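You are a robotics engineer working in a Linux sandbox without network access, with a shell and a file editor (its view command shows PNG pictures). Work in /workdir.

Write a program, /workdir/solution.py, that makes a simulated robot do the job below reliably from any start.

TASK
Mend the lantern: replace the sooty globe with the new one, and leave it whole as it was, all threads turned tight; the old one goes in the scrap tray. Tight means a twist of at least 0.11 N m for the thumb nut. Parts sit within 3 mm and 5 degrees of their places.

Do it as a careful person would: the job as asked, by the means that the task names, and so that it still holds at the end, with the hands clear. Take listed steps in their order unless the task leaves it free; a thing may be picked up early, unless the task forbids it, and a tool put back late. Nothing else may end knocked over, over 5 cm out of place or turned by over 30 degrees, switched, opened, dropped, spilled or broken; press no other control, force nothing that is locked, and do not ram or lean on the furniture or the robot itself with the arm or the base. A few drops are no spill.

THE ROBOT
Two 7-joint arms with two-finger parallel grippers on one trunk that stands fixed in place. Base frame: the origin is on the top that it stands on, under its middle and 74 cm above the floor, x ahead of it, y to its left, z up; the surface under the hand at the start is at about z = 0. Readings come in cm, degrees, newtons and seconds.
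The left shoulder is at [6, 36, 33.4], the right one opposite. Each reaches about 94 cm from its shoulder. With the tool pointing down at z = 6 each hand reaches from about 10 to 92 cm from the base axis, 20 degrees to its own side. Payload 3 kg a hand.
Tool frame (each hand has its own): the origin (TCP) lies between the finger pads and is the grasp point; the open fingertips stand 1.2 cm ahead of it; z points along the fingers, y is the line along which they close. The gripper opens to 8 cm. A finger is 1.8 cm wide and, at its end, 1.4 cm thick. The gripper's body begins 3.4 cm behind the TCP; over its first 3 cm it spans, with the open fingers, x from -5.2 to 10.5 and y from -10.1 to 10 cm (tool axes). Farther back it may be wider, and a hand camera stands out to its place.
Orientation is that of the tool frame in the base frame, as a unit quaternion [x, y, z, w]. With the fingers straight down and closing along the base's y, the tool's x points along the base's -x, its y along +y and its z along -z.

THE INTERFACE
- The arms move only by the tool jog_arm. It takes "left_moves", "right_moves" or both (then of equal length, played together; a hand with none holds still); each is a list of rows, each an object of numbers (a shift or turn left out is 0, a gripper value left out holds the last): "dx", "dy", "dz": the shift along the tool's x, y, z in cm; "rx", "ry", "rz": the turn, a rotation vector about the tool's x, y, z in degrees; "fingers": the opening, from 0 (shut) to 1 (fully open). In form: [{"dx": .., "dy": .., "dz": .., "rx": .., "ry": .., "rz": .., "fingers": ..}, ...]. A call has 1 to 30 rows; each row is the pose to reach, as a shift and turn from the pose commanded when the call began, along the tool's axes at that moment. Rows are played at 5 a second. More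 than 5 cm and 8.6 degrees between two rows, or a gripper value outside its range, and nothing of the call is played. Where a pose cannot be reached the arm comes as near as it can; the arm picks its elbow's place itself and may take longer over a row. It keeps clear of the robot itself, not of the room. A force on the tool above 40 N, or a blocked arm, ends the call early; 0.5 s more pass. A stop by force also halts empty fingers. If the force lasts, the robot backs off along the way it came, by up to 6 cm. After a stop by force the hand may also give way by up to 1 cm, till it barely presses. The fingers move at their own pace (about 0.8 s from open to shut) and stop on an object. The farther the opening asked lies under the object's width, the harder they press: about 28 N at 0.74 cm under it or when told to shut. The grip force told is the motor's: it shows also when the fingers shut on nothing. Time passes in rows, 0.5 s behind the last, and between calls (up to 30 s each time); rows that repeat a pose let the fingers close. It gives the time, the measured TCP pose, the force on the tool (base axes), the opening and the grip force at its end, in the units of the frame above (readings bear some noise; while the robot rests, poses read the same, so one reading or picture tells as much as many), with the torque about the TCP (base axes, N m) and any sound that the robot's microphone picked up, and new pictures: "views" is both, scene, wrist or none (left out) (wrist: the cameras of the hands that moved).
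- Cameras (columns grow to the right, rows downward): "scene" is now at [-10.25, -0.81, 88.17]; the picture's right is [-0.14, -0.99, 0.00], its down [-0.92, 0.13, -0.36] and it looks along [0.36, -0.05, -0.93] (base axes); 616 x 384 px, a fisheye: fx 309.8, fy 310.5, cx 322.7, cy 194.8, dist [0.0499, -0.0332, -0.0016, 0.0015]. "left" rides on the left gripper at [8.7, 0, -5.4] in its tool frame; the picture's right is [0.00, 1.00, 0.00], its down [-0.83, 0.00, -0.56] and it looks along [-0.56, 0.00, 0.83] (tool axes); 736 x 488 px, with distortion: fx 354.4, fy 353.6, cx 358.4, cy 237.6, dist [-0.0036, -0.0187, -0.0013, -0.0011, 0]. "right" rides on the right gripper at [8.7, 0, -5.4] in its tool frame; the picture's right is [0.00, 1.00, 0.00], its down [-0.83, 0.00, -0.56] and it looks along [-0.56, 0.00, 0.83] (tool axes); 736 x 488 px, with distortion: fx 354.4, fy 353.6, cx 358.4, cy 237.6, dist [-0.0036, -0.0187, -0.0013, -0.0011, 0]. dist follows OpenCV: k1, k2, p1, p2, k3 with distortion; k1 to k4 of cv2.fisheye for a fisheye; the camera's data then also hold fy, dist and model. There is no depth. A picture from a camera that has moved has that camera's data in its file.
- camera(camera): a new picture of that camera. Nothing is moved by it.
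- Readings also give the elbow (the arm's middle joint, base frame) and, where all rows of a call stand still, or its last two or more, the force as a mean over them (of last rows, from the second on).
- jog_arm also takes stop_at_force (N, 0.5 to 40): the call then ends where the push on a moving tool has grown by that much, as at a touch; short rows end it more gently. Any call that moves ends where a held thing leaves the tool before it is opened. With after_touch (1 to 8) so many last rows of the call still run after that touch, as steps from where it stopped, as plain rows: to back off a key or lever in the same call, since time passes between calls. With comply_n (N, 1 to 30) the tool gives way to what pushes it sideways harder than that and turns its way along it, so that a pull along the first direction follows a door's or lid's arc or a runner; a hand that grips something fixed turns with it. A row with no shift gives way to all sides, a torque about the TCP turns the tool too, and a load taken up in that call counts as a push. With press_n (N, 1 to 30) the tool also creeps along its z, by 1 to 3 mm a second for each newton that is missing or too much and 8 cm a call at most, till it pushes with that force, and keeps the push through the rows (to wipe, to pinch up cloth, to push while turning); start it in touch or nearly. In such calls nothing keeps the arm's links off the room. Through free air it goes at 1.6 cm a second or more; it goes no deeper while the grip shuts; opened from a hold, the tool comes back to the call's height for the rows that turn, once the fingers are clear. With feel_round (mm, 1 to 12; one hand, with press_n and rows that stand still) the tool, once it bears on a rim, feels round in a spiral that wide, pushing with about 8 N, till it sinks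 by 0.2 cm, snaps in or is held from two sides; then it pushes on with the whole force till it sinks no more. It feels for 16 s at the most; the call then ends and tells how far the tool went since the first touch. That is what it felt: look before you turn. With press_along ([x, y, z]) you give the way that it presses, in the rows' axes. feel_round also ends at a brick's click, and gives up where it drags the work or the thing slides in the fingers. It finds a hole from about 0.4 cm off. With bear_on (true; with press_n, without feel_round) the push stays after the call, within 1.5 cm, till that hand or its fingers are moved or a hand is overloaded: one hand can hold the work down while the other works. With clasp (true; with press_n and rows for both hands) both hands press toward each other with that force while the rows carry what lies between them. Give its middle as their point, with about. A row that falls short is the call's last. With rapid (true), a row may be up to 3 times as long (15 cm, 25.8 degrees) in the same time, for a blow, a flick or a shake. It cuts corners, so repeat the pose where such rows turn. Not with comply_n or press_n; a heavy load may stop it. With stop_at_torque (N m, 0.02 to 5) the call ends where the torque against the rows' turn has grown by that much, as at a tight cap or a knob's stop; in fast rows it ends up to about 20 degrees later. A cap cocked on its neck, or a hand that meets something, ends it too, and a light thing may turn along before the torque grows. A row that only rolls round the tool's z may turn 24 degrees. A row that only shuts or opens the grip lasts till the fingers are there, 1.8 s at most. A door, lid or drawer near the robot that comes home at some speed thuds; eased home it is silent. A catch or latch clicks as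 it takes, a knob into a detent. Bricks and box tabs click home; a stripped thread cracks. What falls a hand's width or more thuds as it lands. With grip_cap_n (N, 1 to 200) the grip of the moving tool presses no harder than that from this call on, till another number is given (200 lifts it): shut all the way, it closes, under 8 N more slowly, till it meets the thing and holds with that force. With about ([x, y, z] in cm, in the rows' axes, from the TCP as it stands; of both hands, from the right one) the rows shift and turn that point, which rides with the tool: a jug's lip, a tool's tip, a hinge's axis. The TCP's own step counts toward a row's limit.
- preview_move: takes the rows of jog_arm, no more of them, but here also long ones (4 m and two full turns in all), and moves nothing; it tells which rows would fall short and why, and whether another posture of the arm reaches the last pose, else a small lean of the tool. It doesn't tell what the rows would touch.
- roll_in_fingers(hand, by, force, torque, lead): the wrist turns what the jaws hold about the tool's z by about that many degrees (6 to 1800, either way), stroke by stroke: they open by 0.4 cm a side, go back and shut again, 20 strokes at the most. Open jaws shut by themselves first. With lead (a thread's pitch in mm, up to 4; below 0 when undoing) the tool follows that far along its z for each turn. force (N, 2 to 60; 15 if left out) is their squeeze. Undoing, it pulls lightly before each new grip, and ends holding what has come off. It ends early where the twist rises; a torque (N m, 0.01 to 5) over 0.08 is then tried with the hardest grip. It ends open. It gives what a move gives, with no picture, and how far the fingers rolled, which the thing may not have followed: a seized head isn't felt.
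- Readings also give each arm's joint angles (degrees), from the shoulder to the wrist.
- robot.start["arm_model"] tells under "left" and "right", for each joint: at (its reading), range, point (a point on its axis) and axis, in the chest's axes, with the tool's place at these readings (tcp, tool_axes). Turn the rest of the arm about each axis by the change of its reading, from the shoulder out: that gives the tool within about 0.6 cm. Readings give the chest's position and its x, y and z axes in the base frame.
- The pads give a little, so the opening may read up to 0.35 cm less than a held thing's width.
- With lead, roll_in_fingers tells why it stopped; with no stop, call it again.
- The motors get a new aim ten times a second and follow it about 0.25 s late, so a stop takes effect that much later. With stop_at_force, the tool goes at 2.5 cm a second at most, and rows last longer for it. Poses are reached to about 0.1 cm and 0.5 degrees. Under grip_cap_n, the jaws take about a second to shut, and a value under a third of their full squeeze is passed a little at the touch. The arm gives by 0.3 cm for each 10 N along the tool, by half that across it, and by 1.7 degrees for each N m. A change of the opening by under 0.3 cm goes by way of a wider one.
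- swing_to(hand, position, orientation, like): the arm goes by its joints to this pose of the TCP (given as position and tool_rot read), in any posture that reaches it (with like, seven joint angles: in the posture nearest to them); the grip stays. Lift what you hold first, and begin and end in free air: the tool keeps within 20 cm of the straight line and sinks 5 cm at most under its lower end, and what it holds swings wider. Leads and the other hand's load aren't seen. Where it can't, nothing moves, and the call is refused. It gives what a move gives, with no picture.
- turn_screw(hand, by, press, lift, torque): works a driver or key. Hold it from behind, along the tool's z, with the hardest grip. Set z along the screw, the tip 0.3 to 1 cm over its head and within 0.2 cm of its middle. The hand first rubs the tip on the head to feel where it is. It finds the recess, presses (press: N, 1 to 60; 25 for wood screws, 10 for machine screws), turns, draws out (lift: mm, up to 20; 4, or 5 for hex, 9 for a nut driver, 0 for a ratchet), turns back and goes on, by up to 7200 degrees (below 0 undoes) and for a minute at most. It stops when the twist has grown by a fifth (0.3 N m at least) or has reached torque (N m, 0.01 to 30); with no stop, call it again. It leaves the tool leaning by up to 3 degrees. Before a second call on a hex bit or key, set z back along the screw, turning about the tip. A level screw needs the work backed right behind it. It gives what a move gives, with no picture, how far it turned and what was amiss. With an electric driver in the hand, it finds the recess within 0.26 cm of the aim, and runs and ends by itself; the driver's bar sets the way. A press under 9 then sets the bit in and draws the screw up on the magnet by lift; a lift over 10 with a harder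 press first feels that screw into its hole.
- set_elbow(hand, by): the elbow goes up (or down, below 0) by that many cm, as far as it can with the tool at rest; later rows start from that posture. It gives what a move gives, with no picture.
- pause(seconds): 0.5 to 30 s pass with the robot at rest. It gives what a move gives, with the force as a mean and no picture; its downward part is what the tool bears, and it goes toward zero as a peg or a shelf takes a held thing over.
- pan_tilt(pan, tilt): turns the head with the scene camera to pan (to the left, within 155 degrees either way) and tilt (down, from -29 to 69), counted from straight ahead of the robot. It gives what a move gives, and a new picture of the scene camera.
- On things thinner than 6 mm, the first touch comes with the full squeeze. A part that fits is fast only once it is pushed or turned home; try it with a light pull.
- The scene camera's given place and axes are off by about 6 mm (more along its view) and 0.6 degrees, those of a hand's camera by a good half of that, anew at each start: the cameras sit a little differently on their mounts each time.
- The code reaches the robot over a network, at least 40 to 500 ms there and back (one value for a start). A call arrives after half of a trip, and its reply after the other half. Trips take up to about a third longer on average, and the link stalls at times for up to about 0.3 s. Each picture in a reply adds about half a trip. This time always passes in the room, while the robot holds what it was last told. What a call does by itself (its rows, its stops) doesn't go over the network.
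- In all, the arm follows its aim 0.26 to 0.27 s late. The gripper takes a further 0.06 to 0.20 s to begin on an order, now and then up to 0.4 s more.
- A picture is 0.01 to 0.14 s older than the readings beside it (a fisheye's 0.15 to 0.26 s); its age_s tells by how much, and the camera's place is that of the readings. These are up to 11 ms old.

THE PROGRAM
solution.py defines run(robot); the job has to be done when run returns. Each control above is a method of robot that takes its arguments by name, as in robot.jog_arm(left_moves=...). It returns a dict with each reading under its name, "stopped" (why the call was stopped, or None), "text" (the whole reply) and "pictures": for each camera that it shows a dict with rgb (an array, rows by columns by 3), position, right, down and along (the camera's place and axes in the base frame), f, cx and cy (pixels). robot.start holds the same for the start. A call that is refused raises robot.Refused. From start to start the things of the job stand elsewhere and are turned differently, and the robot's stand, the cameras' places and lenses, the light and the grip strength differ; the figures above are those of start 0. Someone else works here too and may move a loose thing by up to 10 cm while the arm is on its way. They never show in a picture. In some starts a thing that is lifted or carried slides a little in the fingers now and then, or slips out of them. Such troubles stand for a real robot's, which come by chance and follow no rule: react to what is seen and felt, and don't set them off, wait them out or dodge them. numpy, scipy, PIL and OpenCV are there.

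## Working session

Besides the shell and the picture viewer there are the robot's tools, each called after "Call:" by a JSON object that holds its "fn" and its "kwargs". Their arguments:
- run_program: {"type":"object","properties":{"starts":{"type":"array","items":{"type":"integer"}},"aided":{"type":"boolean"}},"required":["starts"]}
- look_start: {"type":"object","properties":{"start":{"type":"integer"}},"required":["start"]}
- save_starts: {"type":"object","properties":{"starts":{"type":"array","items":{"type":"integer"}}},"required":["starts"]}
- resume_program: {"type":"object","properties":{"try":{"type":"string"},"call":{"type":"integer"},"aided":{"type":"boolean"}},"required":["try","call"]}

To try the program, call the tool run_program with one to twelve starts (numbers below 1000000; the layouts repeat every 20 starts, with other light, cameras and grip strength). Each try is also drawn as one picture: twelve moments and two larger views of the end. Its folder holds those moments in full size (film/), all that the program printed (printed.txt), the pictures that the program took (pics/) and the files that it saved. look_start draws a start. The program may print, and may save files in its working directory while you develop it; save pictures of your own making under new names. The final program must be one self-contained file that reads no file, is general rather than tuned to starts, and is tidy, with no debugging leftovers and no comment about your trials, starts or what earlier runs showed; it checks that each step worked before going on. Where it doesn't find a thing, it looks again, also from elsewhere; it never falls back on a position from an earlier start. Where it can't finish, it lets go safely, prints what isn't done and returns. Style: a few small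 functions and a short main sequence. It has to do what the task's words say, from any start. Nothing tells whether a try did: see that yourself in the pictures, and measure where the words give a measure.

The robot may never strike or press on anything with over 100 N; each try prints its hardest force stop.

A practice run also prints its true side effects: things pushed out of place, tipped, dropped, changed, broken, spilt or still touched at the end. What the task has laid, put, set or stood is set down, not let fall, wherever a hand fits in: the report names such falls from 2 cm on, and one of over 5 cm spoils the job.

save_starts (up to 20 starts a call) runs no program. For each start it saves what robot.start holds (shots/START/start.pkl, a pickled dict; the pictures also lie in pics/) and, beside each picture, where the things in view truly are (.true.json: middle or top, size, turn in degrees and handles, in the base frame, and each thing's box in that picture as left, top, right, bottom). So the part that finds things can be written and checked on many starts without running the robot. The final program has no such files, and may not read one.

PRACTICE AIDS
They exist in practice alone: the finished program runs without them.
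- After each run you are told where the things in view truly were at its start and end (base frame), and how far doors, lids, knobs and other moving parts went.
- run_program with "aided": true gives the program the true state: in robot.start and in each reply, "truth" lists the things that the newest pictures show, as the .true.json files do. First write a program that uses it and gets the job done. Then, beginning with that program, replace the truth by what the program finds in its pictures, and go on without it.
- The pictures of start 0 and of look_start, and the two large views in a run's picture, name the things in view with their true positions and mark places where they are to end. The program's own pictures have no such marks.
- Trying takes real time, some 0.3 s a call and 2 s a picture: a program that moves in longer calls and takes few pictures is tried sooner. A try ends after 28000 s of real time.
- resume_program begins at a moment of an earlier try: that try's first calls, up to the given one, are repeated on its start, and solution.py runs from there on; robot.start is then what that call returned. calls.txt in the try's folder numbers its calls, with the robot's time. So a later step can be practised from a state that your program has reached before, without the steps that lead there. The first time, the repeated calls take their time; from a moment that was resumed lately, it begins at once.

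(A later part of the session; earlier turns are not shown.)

View /tmp/m0.png

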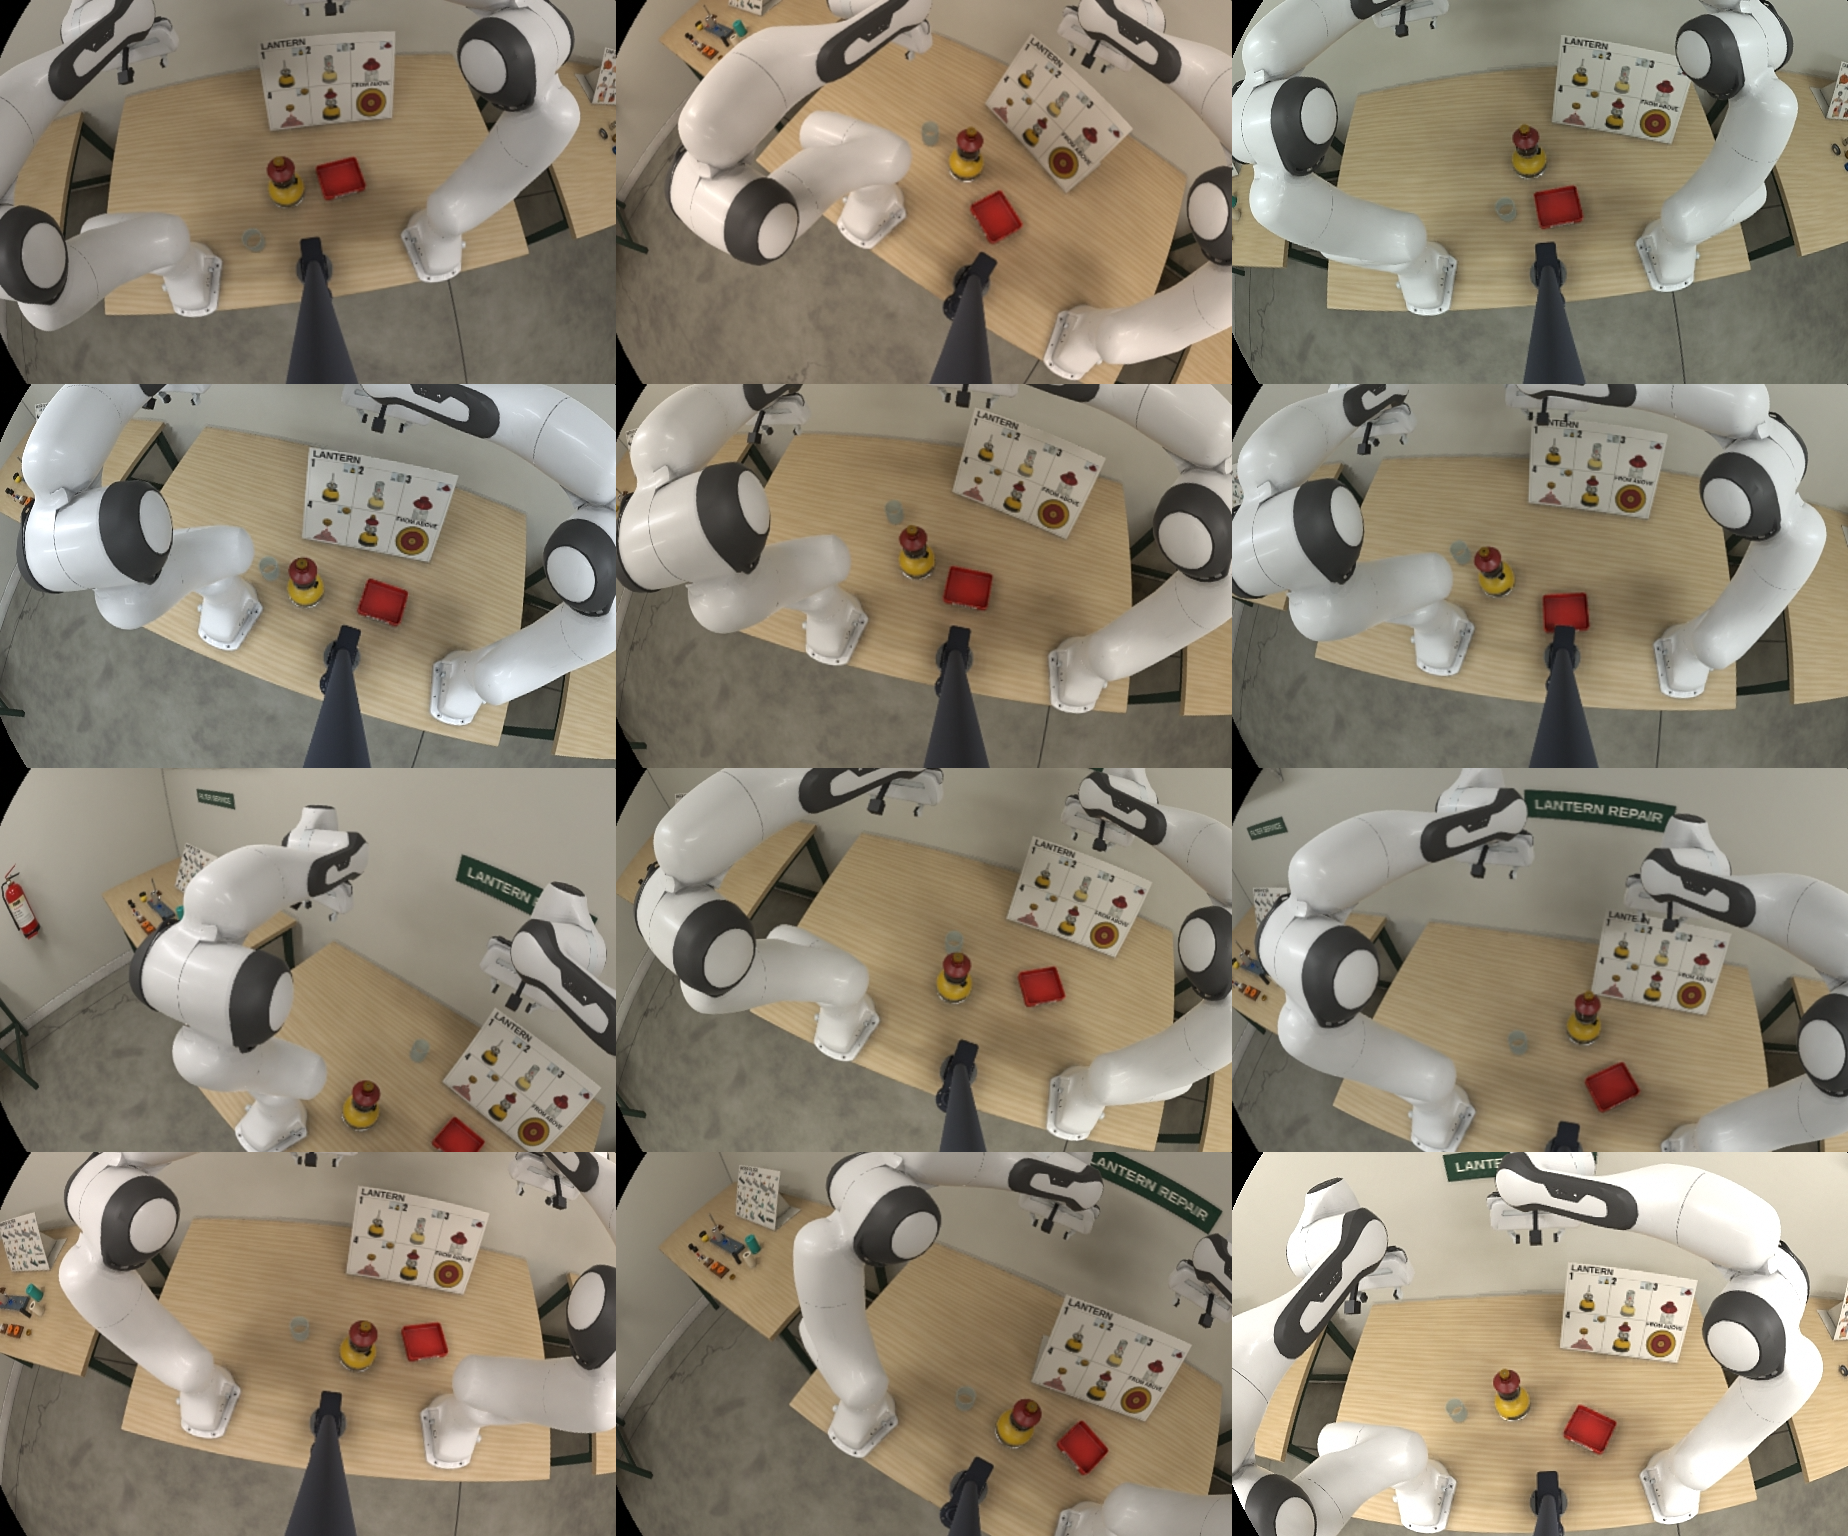

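View /tmp/m1.png

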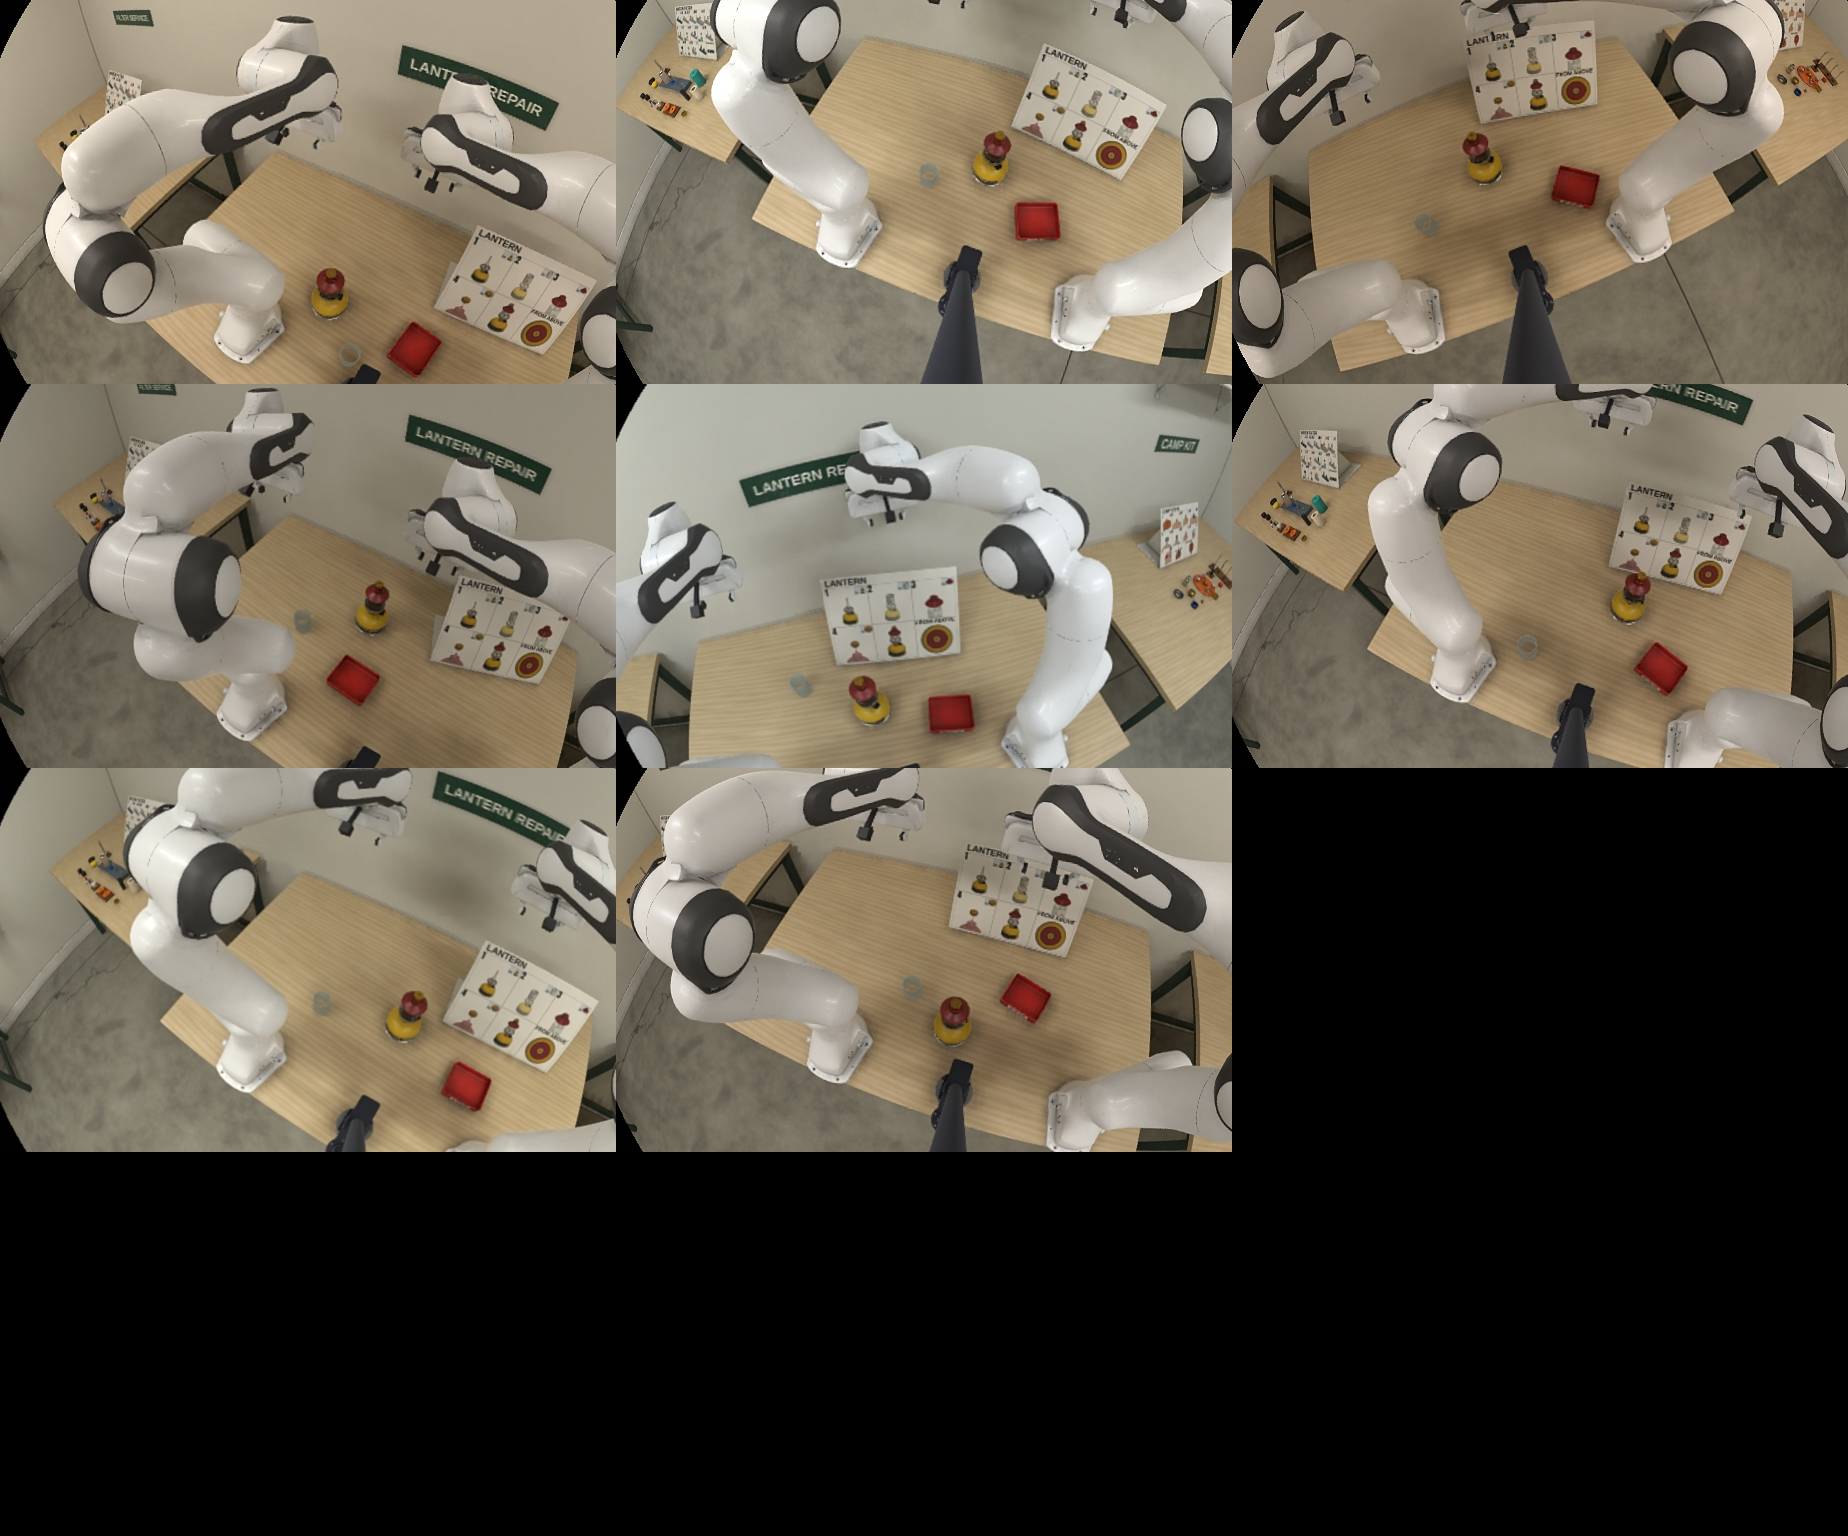

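```bash
cd /workdir; python3 -c "
import json,pickle
for s in range(20):
    t=json.load(open(f'shots/{s}/pics/000_scene.true.json'))
    d=pickle.load(open(f'shots/{s}/start.pkl','rb'))
    o={x['name']:x for x in t['things']}
    g=lambda n:(o[n].get('centre') or o[n].get('top'))[:2]+[o[n]['yaw']] if n in o else None
    print(s, 'L',g('gas lantern'),'G',g('new globe'),'T',g('scrap tray'),'F',g('leaflet'), [n for n in o if n not in ('gas lantern','new globe','scrap tray','leaflet','hood','thumb nut','sooty globe')], set(tuple(x['size']) for x in o.values())==set([(10.9,10.9,20.7),(5.6,5.6,6.2),(7.3,7.3,3.2),(2.6,2.6,1.5),(12.4,10.4),(42.0,19.3,26.5)]), d['arm_model']['left']['point'][0])
"; python3 -c "import cv2,scipy,numpy;print(cv2.__version__,scipy.__version__,numpy.__version__)"; python3 -c "import matplotlib"; python3 -c "import torch"; which gcc
```

```text
0 L [25.0, 5.0, -98.0] G [10.4, 15.8, 119.0] T [26.4, -11.7, -83.0] F [56.8, -12.7, -91.0] [] True [6.0, 36.0, 0.0]
1 L [30.2, 20.5, -87.0] G [32.6, 35.6, -84.0] T [20.5, 4.0, -119.0] F [56.7, 4.7, -111.0] [] True [6.0, 36.0, 0.0]
2 L [35.7, 2.6, -96.0] G [19.8, 10.5, 79.0] T [19.6, -4.9, -84.0] F [53.8, -28.9, -107.0] [] True [6.0, 36.0, 0.0]
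3 L [16.1, 16.3, -88.0] G [18.1, 28.7, 130.0] T [19.4, -6.8, -91.0] F [44.5, 3.9, -83.0] [] True [6.0, 36.0, 0.0]
4 L [26.6, 16.5, -97.0] G [41.5, 27.6, 26.0] T [21.1, -0.1, -91.0] F [59.4, -11.7, -104.0] [] True [6.0, 36.0, 0.0]
5 L [21.7, 21.9, -117.0] G [29.0, 34.9, 137.0] T [13.3, 0.1, -81.0] F [59.8, -5.2, -93.0] [] True [6.0, 36.0, 0.0]
6 L [22.0, 19.6, -68.0] G [51.2, 17.6, 146.0] T [32.5, -9.7, -97.0] F [54.9, -16.6, -97.0] [] True [6.0, 36.0, 0.0]
7 L [24.2, 9.6, -114.0] G [37.2, 14.1, 128.0] T [33.2, -16.5, -60.0] F [63.8, -20.8, -91.0] [] True [6.0, 36.0, 0.0]
8 L [39.2, 0.6, -108.0] G [29.5, 19.4, 5.0] T [21.3, -10.5, -56.0] F [62.1, -21.5, -93.0] [] True [6.0, 36.0, 0.0]
9 L [22.1, -6.2, -131.0] G [26.9, 11.9, 64.0] T [28.5, -26.9, -75.0] F [59.4, -21.4, -92.0] [] True [6.0, 36.0, 0.0]
10 L [21.6, -3.5, -72.0] G [22.0, 13.1, -47.0] T [25.9, -24.7, -113.0] F [50.8, -21.3, -81.0] [] True [6.0, 36.0, 0.0]
11 L [30.7, 10.1, -18.0] G [27.8, 27.4, 115.0] T [21.1, -13.1, -121.0] F None [] False [6.0, 36.0, 0.0]
12 L [20.8, 20.0, -83.0] G [8.9, 6.7, -23.0] T [19.6, -8.9, -10.0] F None [] False [6.0, 36.0, 0.0]
13 L [34.7, 2.7, -135.0] G [25.2, 19.2, -41.0] T [23.1, -15.6, -71.0] F [59.8, -21.6, -97.0] [] True [6.0, 36.0, 0.0]
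14 L [37.4, 0.6, -124.0] G [25.9, 23.5, -93.0] T [20.2, -23.0, -128.0] F [60.3, -25.3, -102.0] [] True [6.0, 36.0, 0.0]
15 L [47.0, 21.0, -90.0] G [32.7, 39.4, -178.0] T [24.7, 15.1, 86.0] F [58.9, -20.5, -74.0] [] False [6.0, 36.0, 0.0]
16 L [29.1, 5.8, -142.0] G [41.8, 27.0, 1.0] T [20.0, -16.2, -105.0] F [52.9, -8.1, -101.0] [] True [6.0, 36.0, 0.0]
17 L [37.6, -4.8, -92.0] G [13.5, 19.3, -119.0] T [21.3, -20.0, -112.0] F [62.2, -14.8, -85.0] [] True [6.0, 36.0, 0.0]
18 L [34.2, 2.2, -65.0] G [26.7, 27.0, -33.0] T [25.9, -24.1, -92.0] F [52.4, -29.4, -89.0] [] True [6.0, 36.0, 0.0]
19 L [17.7, 5.9, -68.0] G [25.3, 20.9, 76.0] T [33.4, -13.2, -108.0] F [61.9, -3.1, -89.0] [] True [6.0, 36.0, 0.0]
4.12.0 1.16.1 2.3.5Traceback (most recent call last):
  File "<string>", line 1, in <module>
    import matplotlib
ModuleNotFoundError: No module named 'matplotlib'
Traceback (most recent call last):
  File "<string>", line 1, in <module>
    import torch
ModuleNotFoundError: No module named 'torch'
which: no gcc in (/usr/local/sbin:/usr/local/bin:/usr/sbin:/usr/bin:/sbin:/bin)
```

```bash
mkdir -p /workdir/dev; cd /workdir; cat > dev/base.py <<'EOF'
import numpy as np, cv2, pickle
from scipy.spatial.transform import Rotation as Rot

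DOWN = np.array([[-1.,0,0],[0,1,0],[0,0,-1]])
def down(yaw=0., pitch=0.):
    """yaw about base z; pitch about the tool's y"""
    return Rot.from_euler('z', yaw, degrees=True).as_matrix() @ DOWN @ Rot.from_euler('y', pitch, degrees=True).as_matrix()

class Bot:
    def __init__(s, robot):
        s.r = robot; s.last = robot.start
    def pose(s, h):
        return np.array(s.last[h+'_position'], float), Rot.from_quat(s.last[h+'_tool_rot']).as_matrix()
    def call(s, name, **k):
        s.last = getattr(s.r, name)(**k); return s.last
    def move(s, h, p=None, R=None, fingers=None, step=4.5, turn=8.0, hold=0, **k):
        for _ in range(4):
            p0, R0 = s.pose(h)
            if p is None: p = p0
            if R is None: R = R0
            d = R0.T @ (np.array(p, float)-p0); w = Rot.from_matrix(R0.T@R).as_rotvec(degrees=True)
            n = max(1, int(np.ceil(max(np.linalg.norm(d)/step, np.linalg.norm(w)/turn))))
            rows = []
            for i in range(1, min(n,30-hold)+1):
                a, b = d*i/n, w*i/n
                r = dict(dx=a[0],dy=a[1],dz=a[2],rx=b[0],ry=b[1],rz=b[2])
                if fingers is not None: r['fingers']=fingers
                rows.append({q:float(v) for q,v in r.items()})
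            rows += [rows[-1]]*hold
            s.call('jog_arm', **{h+'_moves':rows}, **k)
            if n<=30-hold or s.last['stopped']: break
        return s.last
    def say(s, h, tag=''):
        l=s.last
        print(tag, 't',l['clock'], h, l[h+'_position'], np.round(Rot.from_matrix(s.pose(h)[1]@DOWN.T).as_rotvec(degrees=True),1), 'F',l[h+'_force'],'M',l[h+'_moment'],'w',l[h+'_width'],'g',l[h+'_grasp_force'],'stop',l['stopped'])
def truth(rep):
    t = rep['truth']
    return t
EOF
cat > dev/e1.py <<'EOF'
def run(robot):
    b = Bot(robot)
    print(robot.start['truth'])
    L = np.array([25.,5,0])
    b.move('left', [25,5,32], down(0)); b.say('left'); print(b.last['text'])
    r=b.call('camera',camera='left'); print(r['text']); print(r.keys())
    b.move('left', [25,5,24], down(0)); b.say('left')
    b.call('camera',camera='left')
    b.move('left', [25,14,30], down(-90)); b.say('left')
    b.move('left', [25,16,22], down(-90,20)); b.say('left')
    b.call('camera',camera='left')
    b.move('left', [25,16,14], down(-90,35)); b.say('left')
    b.call('camera',camera='left')
    b.move('left', [25,20,30], down(-90,0)); b.say('left')
    b.move('left', [10.4,15.8,25], down(-90,0)); b.say('left')
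    b.call('camera',camera='left')
    b.move('left', [10.4,15.8,12], down(-90,0)); b.say('left')
    b.call('camera',camera='left')
    b.move('left', [20,25,35], down(-90,0)); b.say('left')
    b.move('right', [40,-12,35], down(0,0)); b.say('right')
    b.call('camera',camera='right')
    b.move('right', [42,-12,28], down(0,20)); b.say('right')
    b.call('camera',camera='right')
    b.move('right', [26,-12,25], down(0,0)); b.say('right')
    b.call('camera',camera='right')
EOF
cat dev/base.py dev/e1.py > solution.py
```

```text
(no output)
```

Call:
{"fn": "run_program", "kwargs": {"starts": [0], "aided": true}}

```text
start 0: the program crashed; ended at 3 s after 2 calls; force stops 0; side effects: none; picture: runs/002_start0/film.png
truly, at the start (base frame, cm): gas lantern middle [25.0, 5.0, 10.4], turned -98.0 degrees; new globe middle [10.4, 15.8, 3.1], turned 119.0 degrees; hood middle [25.0, 5.0, 17.7], turned -98.0 degrees; thumb nut middle [25.0, 5.0, 20.1], turned -98.0 degrees; sooty globe middle [25.0, 5.0, 13.5], turned -98.0 degrees; scrap tray top [26.4, -11.7, 0.4], turned -83.0 degrees; leaflet middle [56.8, -12.7, 13.3], turned -91.0 degrees
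truly, at the end (base frame, cm): gas lantern middle [25.0, 5.0, 10.4], turned -98.0 degrees; new globe middle [10.4, 15.8, 3.1], turned 119.0 degrees; hood middle [25.0, 5.0, 17.7], turned -98.0 degrees; thumb nut middle [25.0, 5.0, 20.1], turned -98.0 degrees; sooty globe middle [25.0, 5.0, 13.5], turned -98.0 degrees; scrap tray top [26.4, -11.7, 0.4], turned -83.0 degrees; leaflet middle [56.8, -12.7, 13.3], turned -91.0 degrees; scrap tray middle [26.4, -11.7, 1.5], turned -83.0 degrees
[{'name': 'gas lantern', 'centre': [25.0, 5.0, 10.4], 'size': [10.9, 10.9, 20.7], 'yaw': -98.0, 'tilt': 0, 'foot_top_z': [0.0, 20.7]}, {'name': 'new globe', 'centre': [10.4, 15.8, 3.1], 'size': [5.6, 5.6, 6.2], 'yaw': 119.0, 'tilt': 0, 'foot_top_z': [0.0, 6.2]}, {'name': 'hood', 'centre': [25.0, 5.0, 17.7], 'size': [7.3, 7.3, 3.2], 'yaw': -98.0, 'tilt': 0, 'foot_top_z': [16.1, 19.3]}, {'name': 'thumb nut', 'centre': [25.0, 5.0, 20.1], 'size': [2.6, 2.6, 1.5], 'yaw': -98.0, 'tilt': 0, 'foot_top_z': [19.3, 20.8]}, {'name': 'sooty globe', 'centre': [25.0, 5.0, 13.5], 'size': [5.6, 5.6, 6.2], 'yaw': -98.0, 'tilt': 0, 'foot_top_z': [10.4, 16.6]}, {'name': 'scrap tray', 'top': [26.4, -11.7, 0.4], 'size': [12.4, 10.4], 'yaw': -83.0}, {'name': 'leaflet', 'centre': [56.8, -12.7, 13.3], 'size': [42.0, 19.3, 26.5], 'yaw': -91.0, 'tilt': 0, 'foot_top_z': [0.0, 26.5]}]
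 t 2.3 left [24.96, 5.23, 32.17] [ 0.3 -0.1  0.1] F [-0.1, -0.5, 0.0] M [0.0, 0.0, -0.01] w 8.0 g 0.0 stop None
clock: 2.3
left_position: [24.96, 5.23, 32.17]
left_tool_rot: [-0.001, 1.0, 0.003, 0.001]
left_force: [-0.1, -0.5, 0.0]
left_moment: [0.0, 0.0, -0.01]
left_width: 8.0
left_grasp_force: 0.0
left_joint angles: [24.3, -38.3, 31.7, 151.1, 20.8, 64.4, 40.8]
left_elbow: [-8.97, 37.74, 62.67]
right_position: [58.71, -11.42, 38.29]
right_tool_rot: [0.0, 1.0, 0.0, 0.0]
right_force: [1.1, -0.2, 0.0]
right_moment: [-0.01, -0.02, 0.0]
right_width: 8.01
right_grasp_force: 0.2
right_joint angles: [20.3, 4.0, 4.9, 105.9, -0.4, 70.1, 25.3]
right_elbow: [15.19, -31.75, 64.21]
left joints allow a turn about the tool's z of: [320.0, -110.0]
chest position: [-0.01, -0.01, 33.4]
chest axes: [[1.0, 0.0, 0.0], [0.0, 1.0, 0.0], [0.0, 0.0, 1.0]]
head pan, tilt: [-8.0, 68.8]
taken
dict_keys(['stopped', 'text', 'taken', 'truth', 'pictures'])
Traceback (most recent call last):
  File "solution.py", line 45, in run
    b.move('left', [25,5,24], down(0)); b.say('left')
    ~~~~~~^^^^^^^^^^^^^^^^^^^^^^^^^^^^
  File "solution.py", line 18, in move
    p0, R0 = s.pose(h)
             ~~~~~~^^^
  File "solution.py", line 13, in pose
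    return np.array(s.last[h+'_position'], float), Rot.from_quat(s.last[h+'_tool_rot']).as_matrix()
                    ~~~~~~^^^^^^^^^^^^^^^
KeyError: 'left_position'
```

```bash
cd /workdir; sed -i "s/s.last = getattr(s.r, name)(\*\*k); return s.last/rep = getattr(s.r, name)(**k)\n        if 'left_position' in rep: s.last = rep\n        return rep/" dev/base.py; cat dev/base.py dev/e1.py > solution.py
```

```text
(no output)
```

Call:
{"fn": "run_program", "kwargs": {"starts": [0], "aided": true}}

```text
start 0: the program ran to its end; ended at 21 s after 21 calls; force stops 1, the hardest at 40 N; side effects: none; picture: runs/003_start0/film.png
truly, at the start (base frame, cm): gas lantern middle [25.0, 5.0, 10.4], turned -98.0 degrees; new globe middle [10.4, 15.8, 3.1], turned 119.0 degrees; hood middle [25.0, 5.0, 17.7], turned -98.0 degrees; thumb nut middle [25.0, 5.0, 20.1], turned -98.0 degrees; sooty globe middle [25.0, 5.0, 13.5], turned -98.0 degrees; scrap tray top [26.4, -11.7, 0.4], turned -83.0 degrees; leaflet middle [56.8, -12.7, 13.3], turned -91.0 degrees
truly, at the end (base frame, cm): gas lantern middle [25.0, 4.9, 10.4], turned -98.0 degrees; new globe middle [10.4, 15.8, 3.1], turned 119.0 degrees; hood middle [25.0, 4.9, 17.7], turned -98.0 degrees; thumb nut middle [25.0, 4.9, 20.1], turned -98.0 degrees; sooty globe middle [25.0, 4.9, 13.5], turned -98.0 degrees; scrap tray top [26.4, -11.7, 0.4], turned -83.0 degrees; scrap tray middle [26.4, -11.7, 1.5], turned -83.0 degrees; leaflet middle [56.8, -12.7, 13.3], turned -91.0 degrees
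centre': [56.8, -12.7, 13.3], 'size': [42.0, 19.3, 26.5], 'yaw': -91.0, 'tilt': 0, 'foot_top_z': [0.0, 26.5]}]
 t 2.3 left [24.91, 5.18, 32.11] [ 0.3 -0.1  0.1] F [-0.3, -0.8, -0.1] M [0.02, -0.02, -0.01] w 8.0 g 0.0 stop None
clock: 2.3
left_position: [24.91, 5.18, 32.11]
left_tool_rot: [-0.001, 1.0, 0.003, 0.001]
left_force: [-0.3, -0.8, -0.1]
left_moment: [0.02, -0.02, -0.01]
left_width: 8.0
left_grasp_force: 0.0
left_joint angles: [24.3, -38.3, 31.8, 151.2, 20.9, 64.3, 40.9]
left_elbow: [-8.97, 37.74, 62.67]
right_position: [58.71, -11.42, 38.29]
right_tool_rot: [0.0, 1.0, 0.0, 0.0]
right_force: [1.1, -0.2, -0.1]
right_moment: [-0.01, -0.02, 0.0]
right_width: 8.01
right_grasp_force: 0.2
right_joint angles: [20.3, 4.0, 4.9, 106.0, -0.4, 70.1, 25.3]
right_elbow: [15.52, -31.68, 64.52]
left joints allow a turn about the tool's z of: [320.0, -110.0]
chest position: [-0.01, -0.01, 33.4]
chest axes: [[1.0, 0.0, 0.0], [0.0, 1.0, 0.0], [0.0, 0.0, 1.0]]
head pan, tilt: [-8.0, 68.8]
taken
dict_keys(['stopped', 'text', 'taken', 'truth', 'pictures'])
 t 3.5 left [25.1, 4.77, 24.01] [-0.3  0.2 -0.1] F [0.9, -0.2, -0.1] M [-0.01, -0.02, 0.02] w 8.0 g 0.1 stop None
 t 6.7 left [24.85, 14.02, 29.93] [ -0.   -0.1 -90.1] F [0.2, 0.3, 0.8] M [-0.01, -0.03, -0.03] w 8.0 g 0.0 stop None
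 t 8.0 left [25.13, 16.05, 21.94] [ 16.   15.8 -88.6] F [-0.1, 0.1, 0.5] M [-0.01, -0.02, -0.01] w 8.0 g 0.2 stop None
 t 9.5 left [24.91, 16.06, 14.29] [ 26.4  27.1 -87.3] F [-0.1, -0.2, 0.5] M [0.0, 0.0, -0.02] w 8.0 g 0.0 stop stopped in row 2 (left hand): the force on the tool passed its limit at 40 N (the readings are from after the stop); the commanded pose is now the measured one
 t 11.3 left [24.98, 19.98, 29.89] [  0.3  -0.1 -90. ] F [-0.3, -0.6, -0.4] M [0.0, -0.01, 0.01] w 8.0 g 0.1 stop None
 t 13.1 left [13.28, 16.29, 26.07] [  0.5   0.3 -90.2] F [-0.2, 0.2, 0.8] M [-0.04, 0.0, -0.01] w 8.0 g 0.1 stop None
 t 14.1 left [13.21, 16.17, 25.85] [  0.3   0.3 -90.2] F [-0.2, -0.6, 0.0] M [0.01, 0.0, 0.01] w 8.0 g 0.0 stop None
 t 15.8 left [19.96, 25.1, 35.0] [ -0.4   0.  -89.8] F [0.0, 0.6, 0.2] M [0.01, 0.04, 0.0] w 8.0 g 0.1 stop None
 t 17.4 right [40.03, -12.19, 35.02] [ 0.1 -0.2 -0.1] F [1.0, 0.1, 0.3] M [0.0, 0.02, 0.02] w 8.01 g 0.0 stop None
 t 18.9 right [41.94, -11.85, 28.08] [-0.1 20.   0.2] F [0.6, -0.3, -0.1] M [0.01, 0.03, 0.0] w 8.01 g 0.0 stop None
 t 20.5 right [26.03, -11.78, 25.03] [-0.1  0.1 -0.5] F [-0.6, -0.5, 0.1] M [0.02, -0.02, -0.06] w 8.01 g 0.0 stop None
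```

```bash
cd /workdir; ls -R runs/003_start0; cat runs/003_start0/calls.txt | cut -c1-300
```

```text
runs/003_start0:
calls.txt
film
film.png
pics
printed.txt
solution.py

runs/003_start0/film:
00_0s.png
01_0s.png
02_7s.png
03_7s.png
04_7s.png
05_13s.png
06_13s.png
07_19s.png
08_19s.png
09_19s.png
10_21s.png
11_21s.png

runs/003_start0/pics:
000_left.json
000_left.png
000_right.json
000_right.png
000_scene.json
000_scene.png
002_left.json
002_left.png
004_left.json
004_left.png
008_left.json
008_left.png
010_left.json
010_left.png
014_left.json
014_left.png
016_left.json
016_left.png
019_right.json
019_right.png
022_right.json
022_right.png
024_right.json
024_right.png
1 2.3 s jog_arm
2 2.4 s camera
3 3.5 s jog_arm
4 3.6 s camera
5 6.7 s jog_arm
6 8.0 s jog_arm
7 8.1 s camera
8 9.5 s jog_arm
9 9.6 s camera
10 11.3 s jog_arm
11 13.1 s jog_arm
12 13.2 s camera
13 14.1 s jog_arm
14 14.2 s camera
15 15.8 s jog_arm
16 17.4 s jog_arm
17 17.5 s camera
18 18.9 s jog_arm
19 19.0 s camera
20 20.5 s jog_arm
21 20.6 s camera
```

View /workdir/runs/003_start0/film.png

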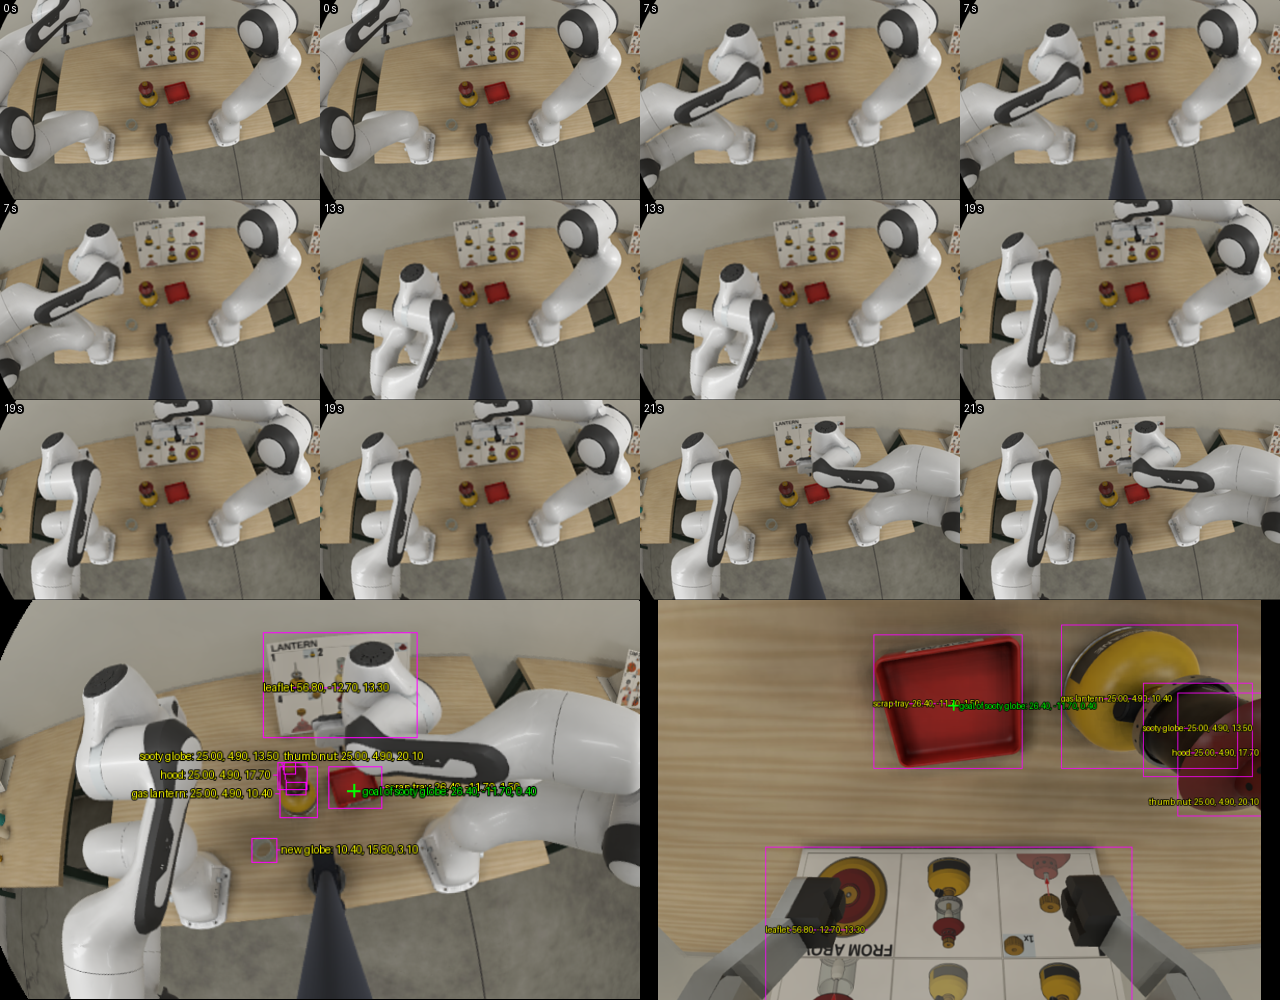

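```bash
cd /workdir; cat > dev/mont.py <<'EOF'
import sys
from PIL import Image, ImageDraw
out, cols, scale = sys.argv[1], int(sys.argv[2]), float(sys.argv[3])
fs = sys.argv[4:]
ims=[Image.open(f).convert('RGB') for f in fs]
w=int(max(i.width for i in ims)*scale); h=int(max(i.height for i in ims)*scale)
rows=(len(ims)+cols-1)//cols
W=Image.new('RGB',(w*cols,h*rows))
for k,(f,i) in enumerate(zip(fs,ims)):
    i=i.resize((int(i.width*scale),int(i.height*scale)),Image.LANCZOS)
    ImageDraw.Draw(i).text((3,3),'/'.join(f.split('/')[-3::2]) if f.count('/')>1 else f,fill=(255,255,0))
    W.paste(i,(w*(k%cols),h*(k//cols)))
W.save(out)
EOF
P=runs/003_start0/pics; python3 dev/mont.py /tmp/a.png 2 1 $P/002_left.png $P/004_left.png $P/008_left.png $P/010_left.png $P/014_left.png $P/019_right.png
```

```text
(no output)
```

View /tmp/a.png

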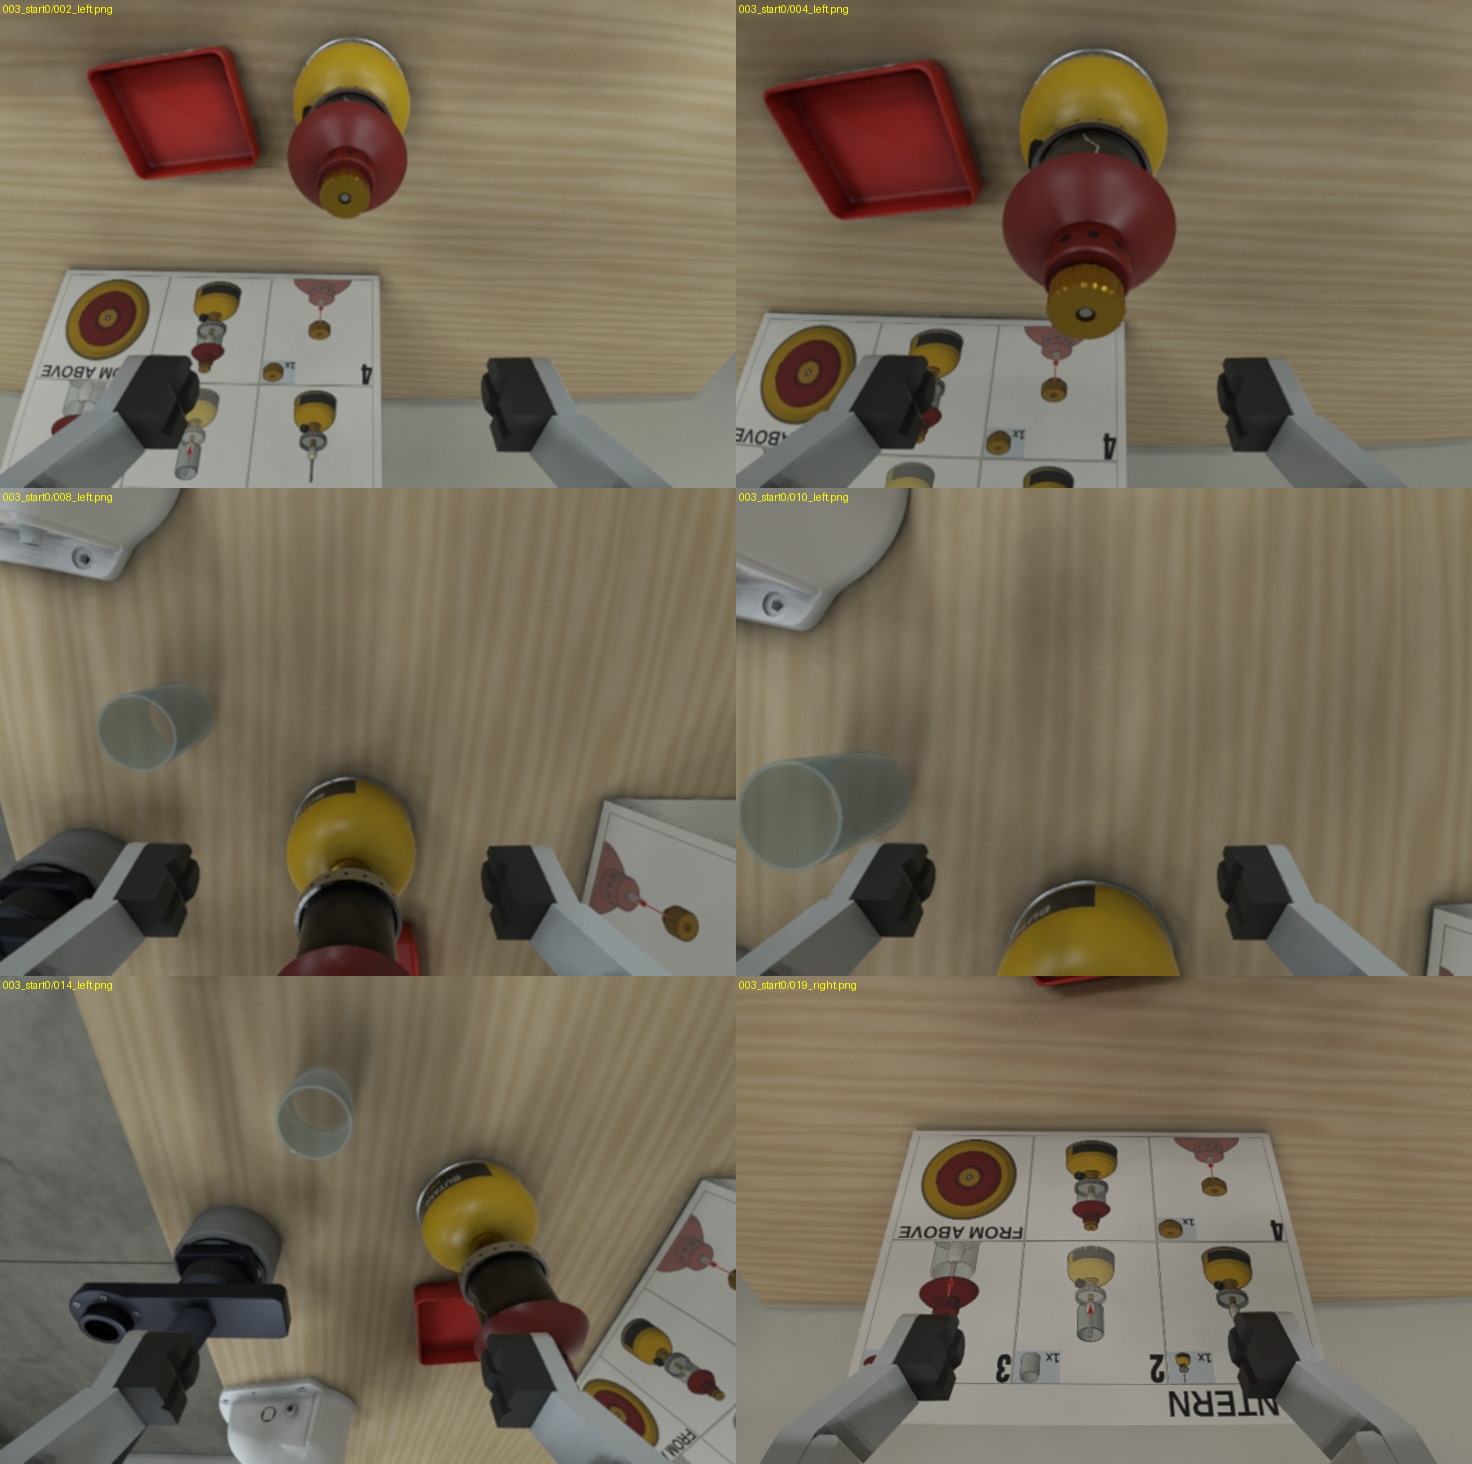

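```bash
cd /workdir; cat > dev/e1.py <<'EOF'
def run(robot):
    b = Bot(robot)
    b.move('left', [25,22,32], down(-90,0)); b.say('left')
    b.move('left', [25,17,22], down(-90,-25)); b.say('left')
    b.call('camera',camera='left')
    b.move('left', [25,17,13], down(-90,-45)); b.say('left')
    b.call('camera',camera='left')
    b.move('left', [25,15,9], down(-90,-55)); b.say('left')
    b.call('camera',camera='left')
    b.move('left', [25,15,5], down(-90,-55)); b.say('left')
    b.call('camera',camera='left')
    b.move('left', [30,25,35], down(-90,0)); b.say('left')
    b.move('left', [40,35,35], down(0,0)); b.say('left')
    b.move('right', [40,-12,35], down(0,0)); b.say('right')
    b.move('right', [39,-12,24], down(0,-10)); b.say('right')
    b.call('camera',camera='right')
    b.move('right', [41,-12,14], down(0,-20)); b.say('right')
    b.call('camera',camera='right')
    b.move('right', [35,-12,30], down(0,0)); b.say('right')
    b.move('right', [25,-8,22], down(90,-25)); b.say('right')
    b.call('camera',camera='right')
    b.move('right', [25,-6,11], down(90,-55)); b.say('right')
    b.call('camera',camera='right')
    b.move('right', [25,-10,30], down(45,0)); b.say('right')
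    b.move('right', [25,5,32], down(45,0)); b.say('right'); print(b.last['text'])
    b.move('right', [12,15,32], down(45,0)); b.say('right'); print(b.last['text'])
    b.call('camera',camera='right')
EOF
cat dev/base.py dev/e1.py > solution.py
```

```text
(no output)
```

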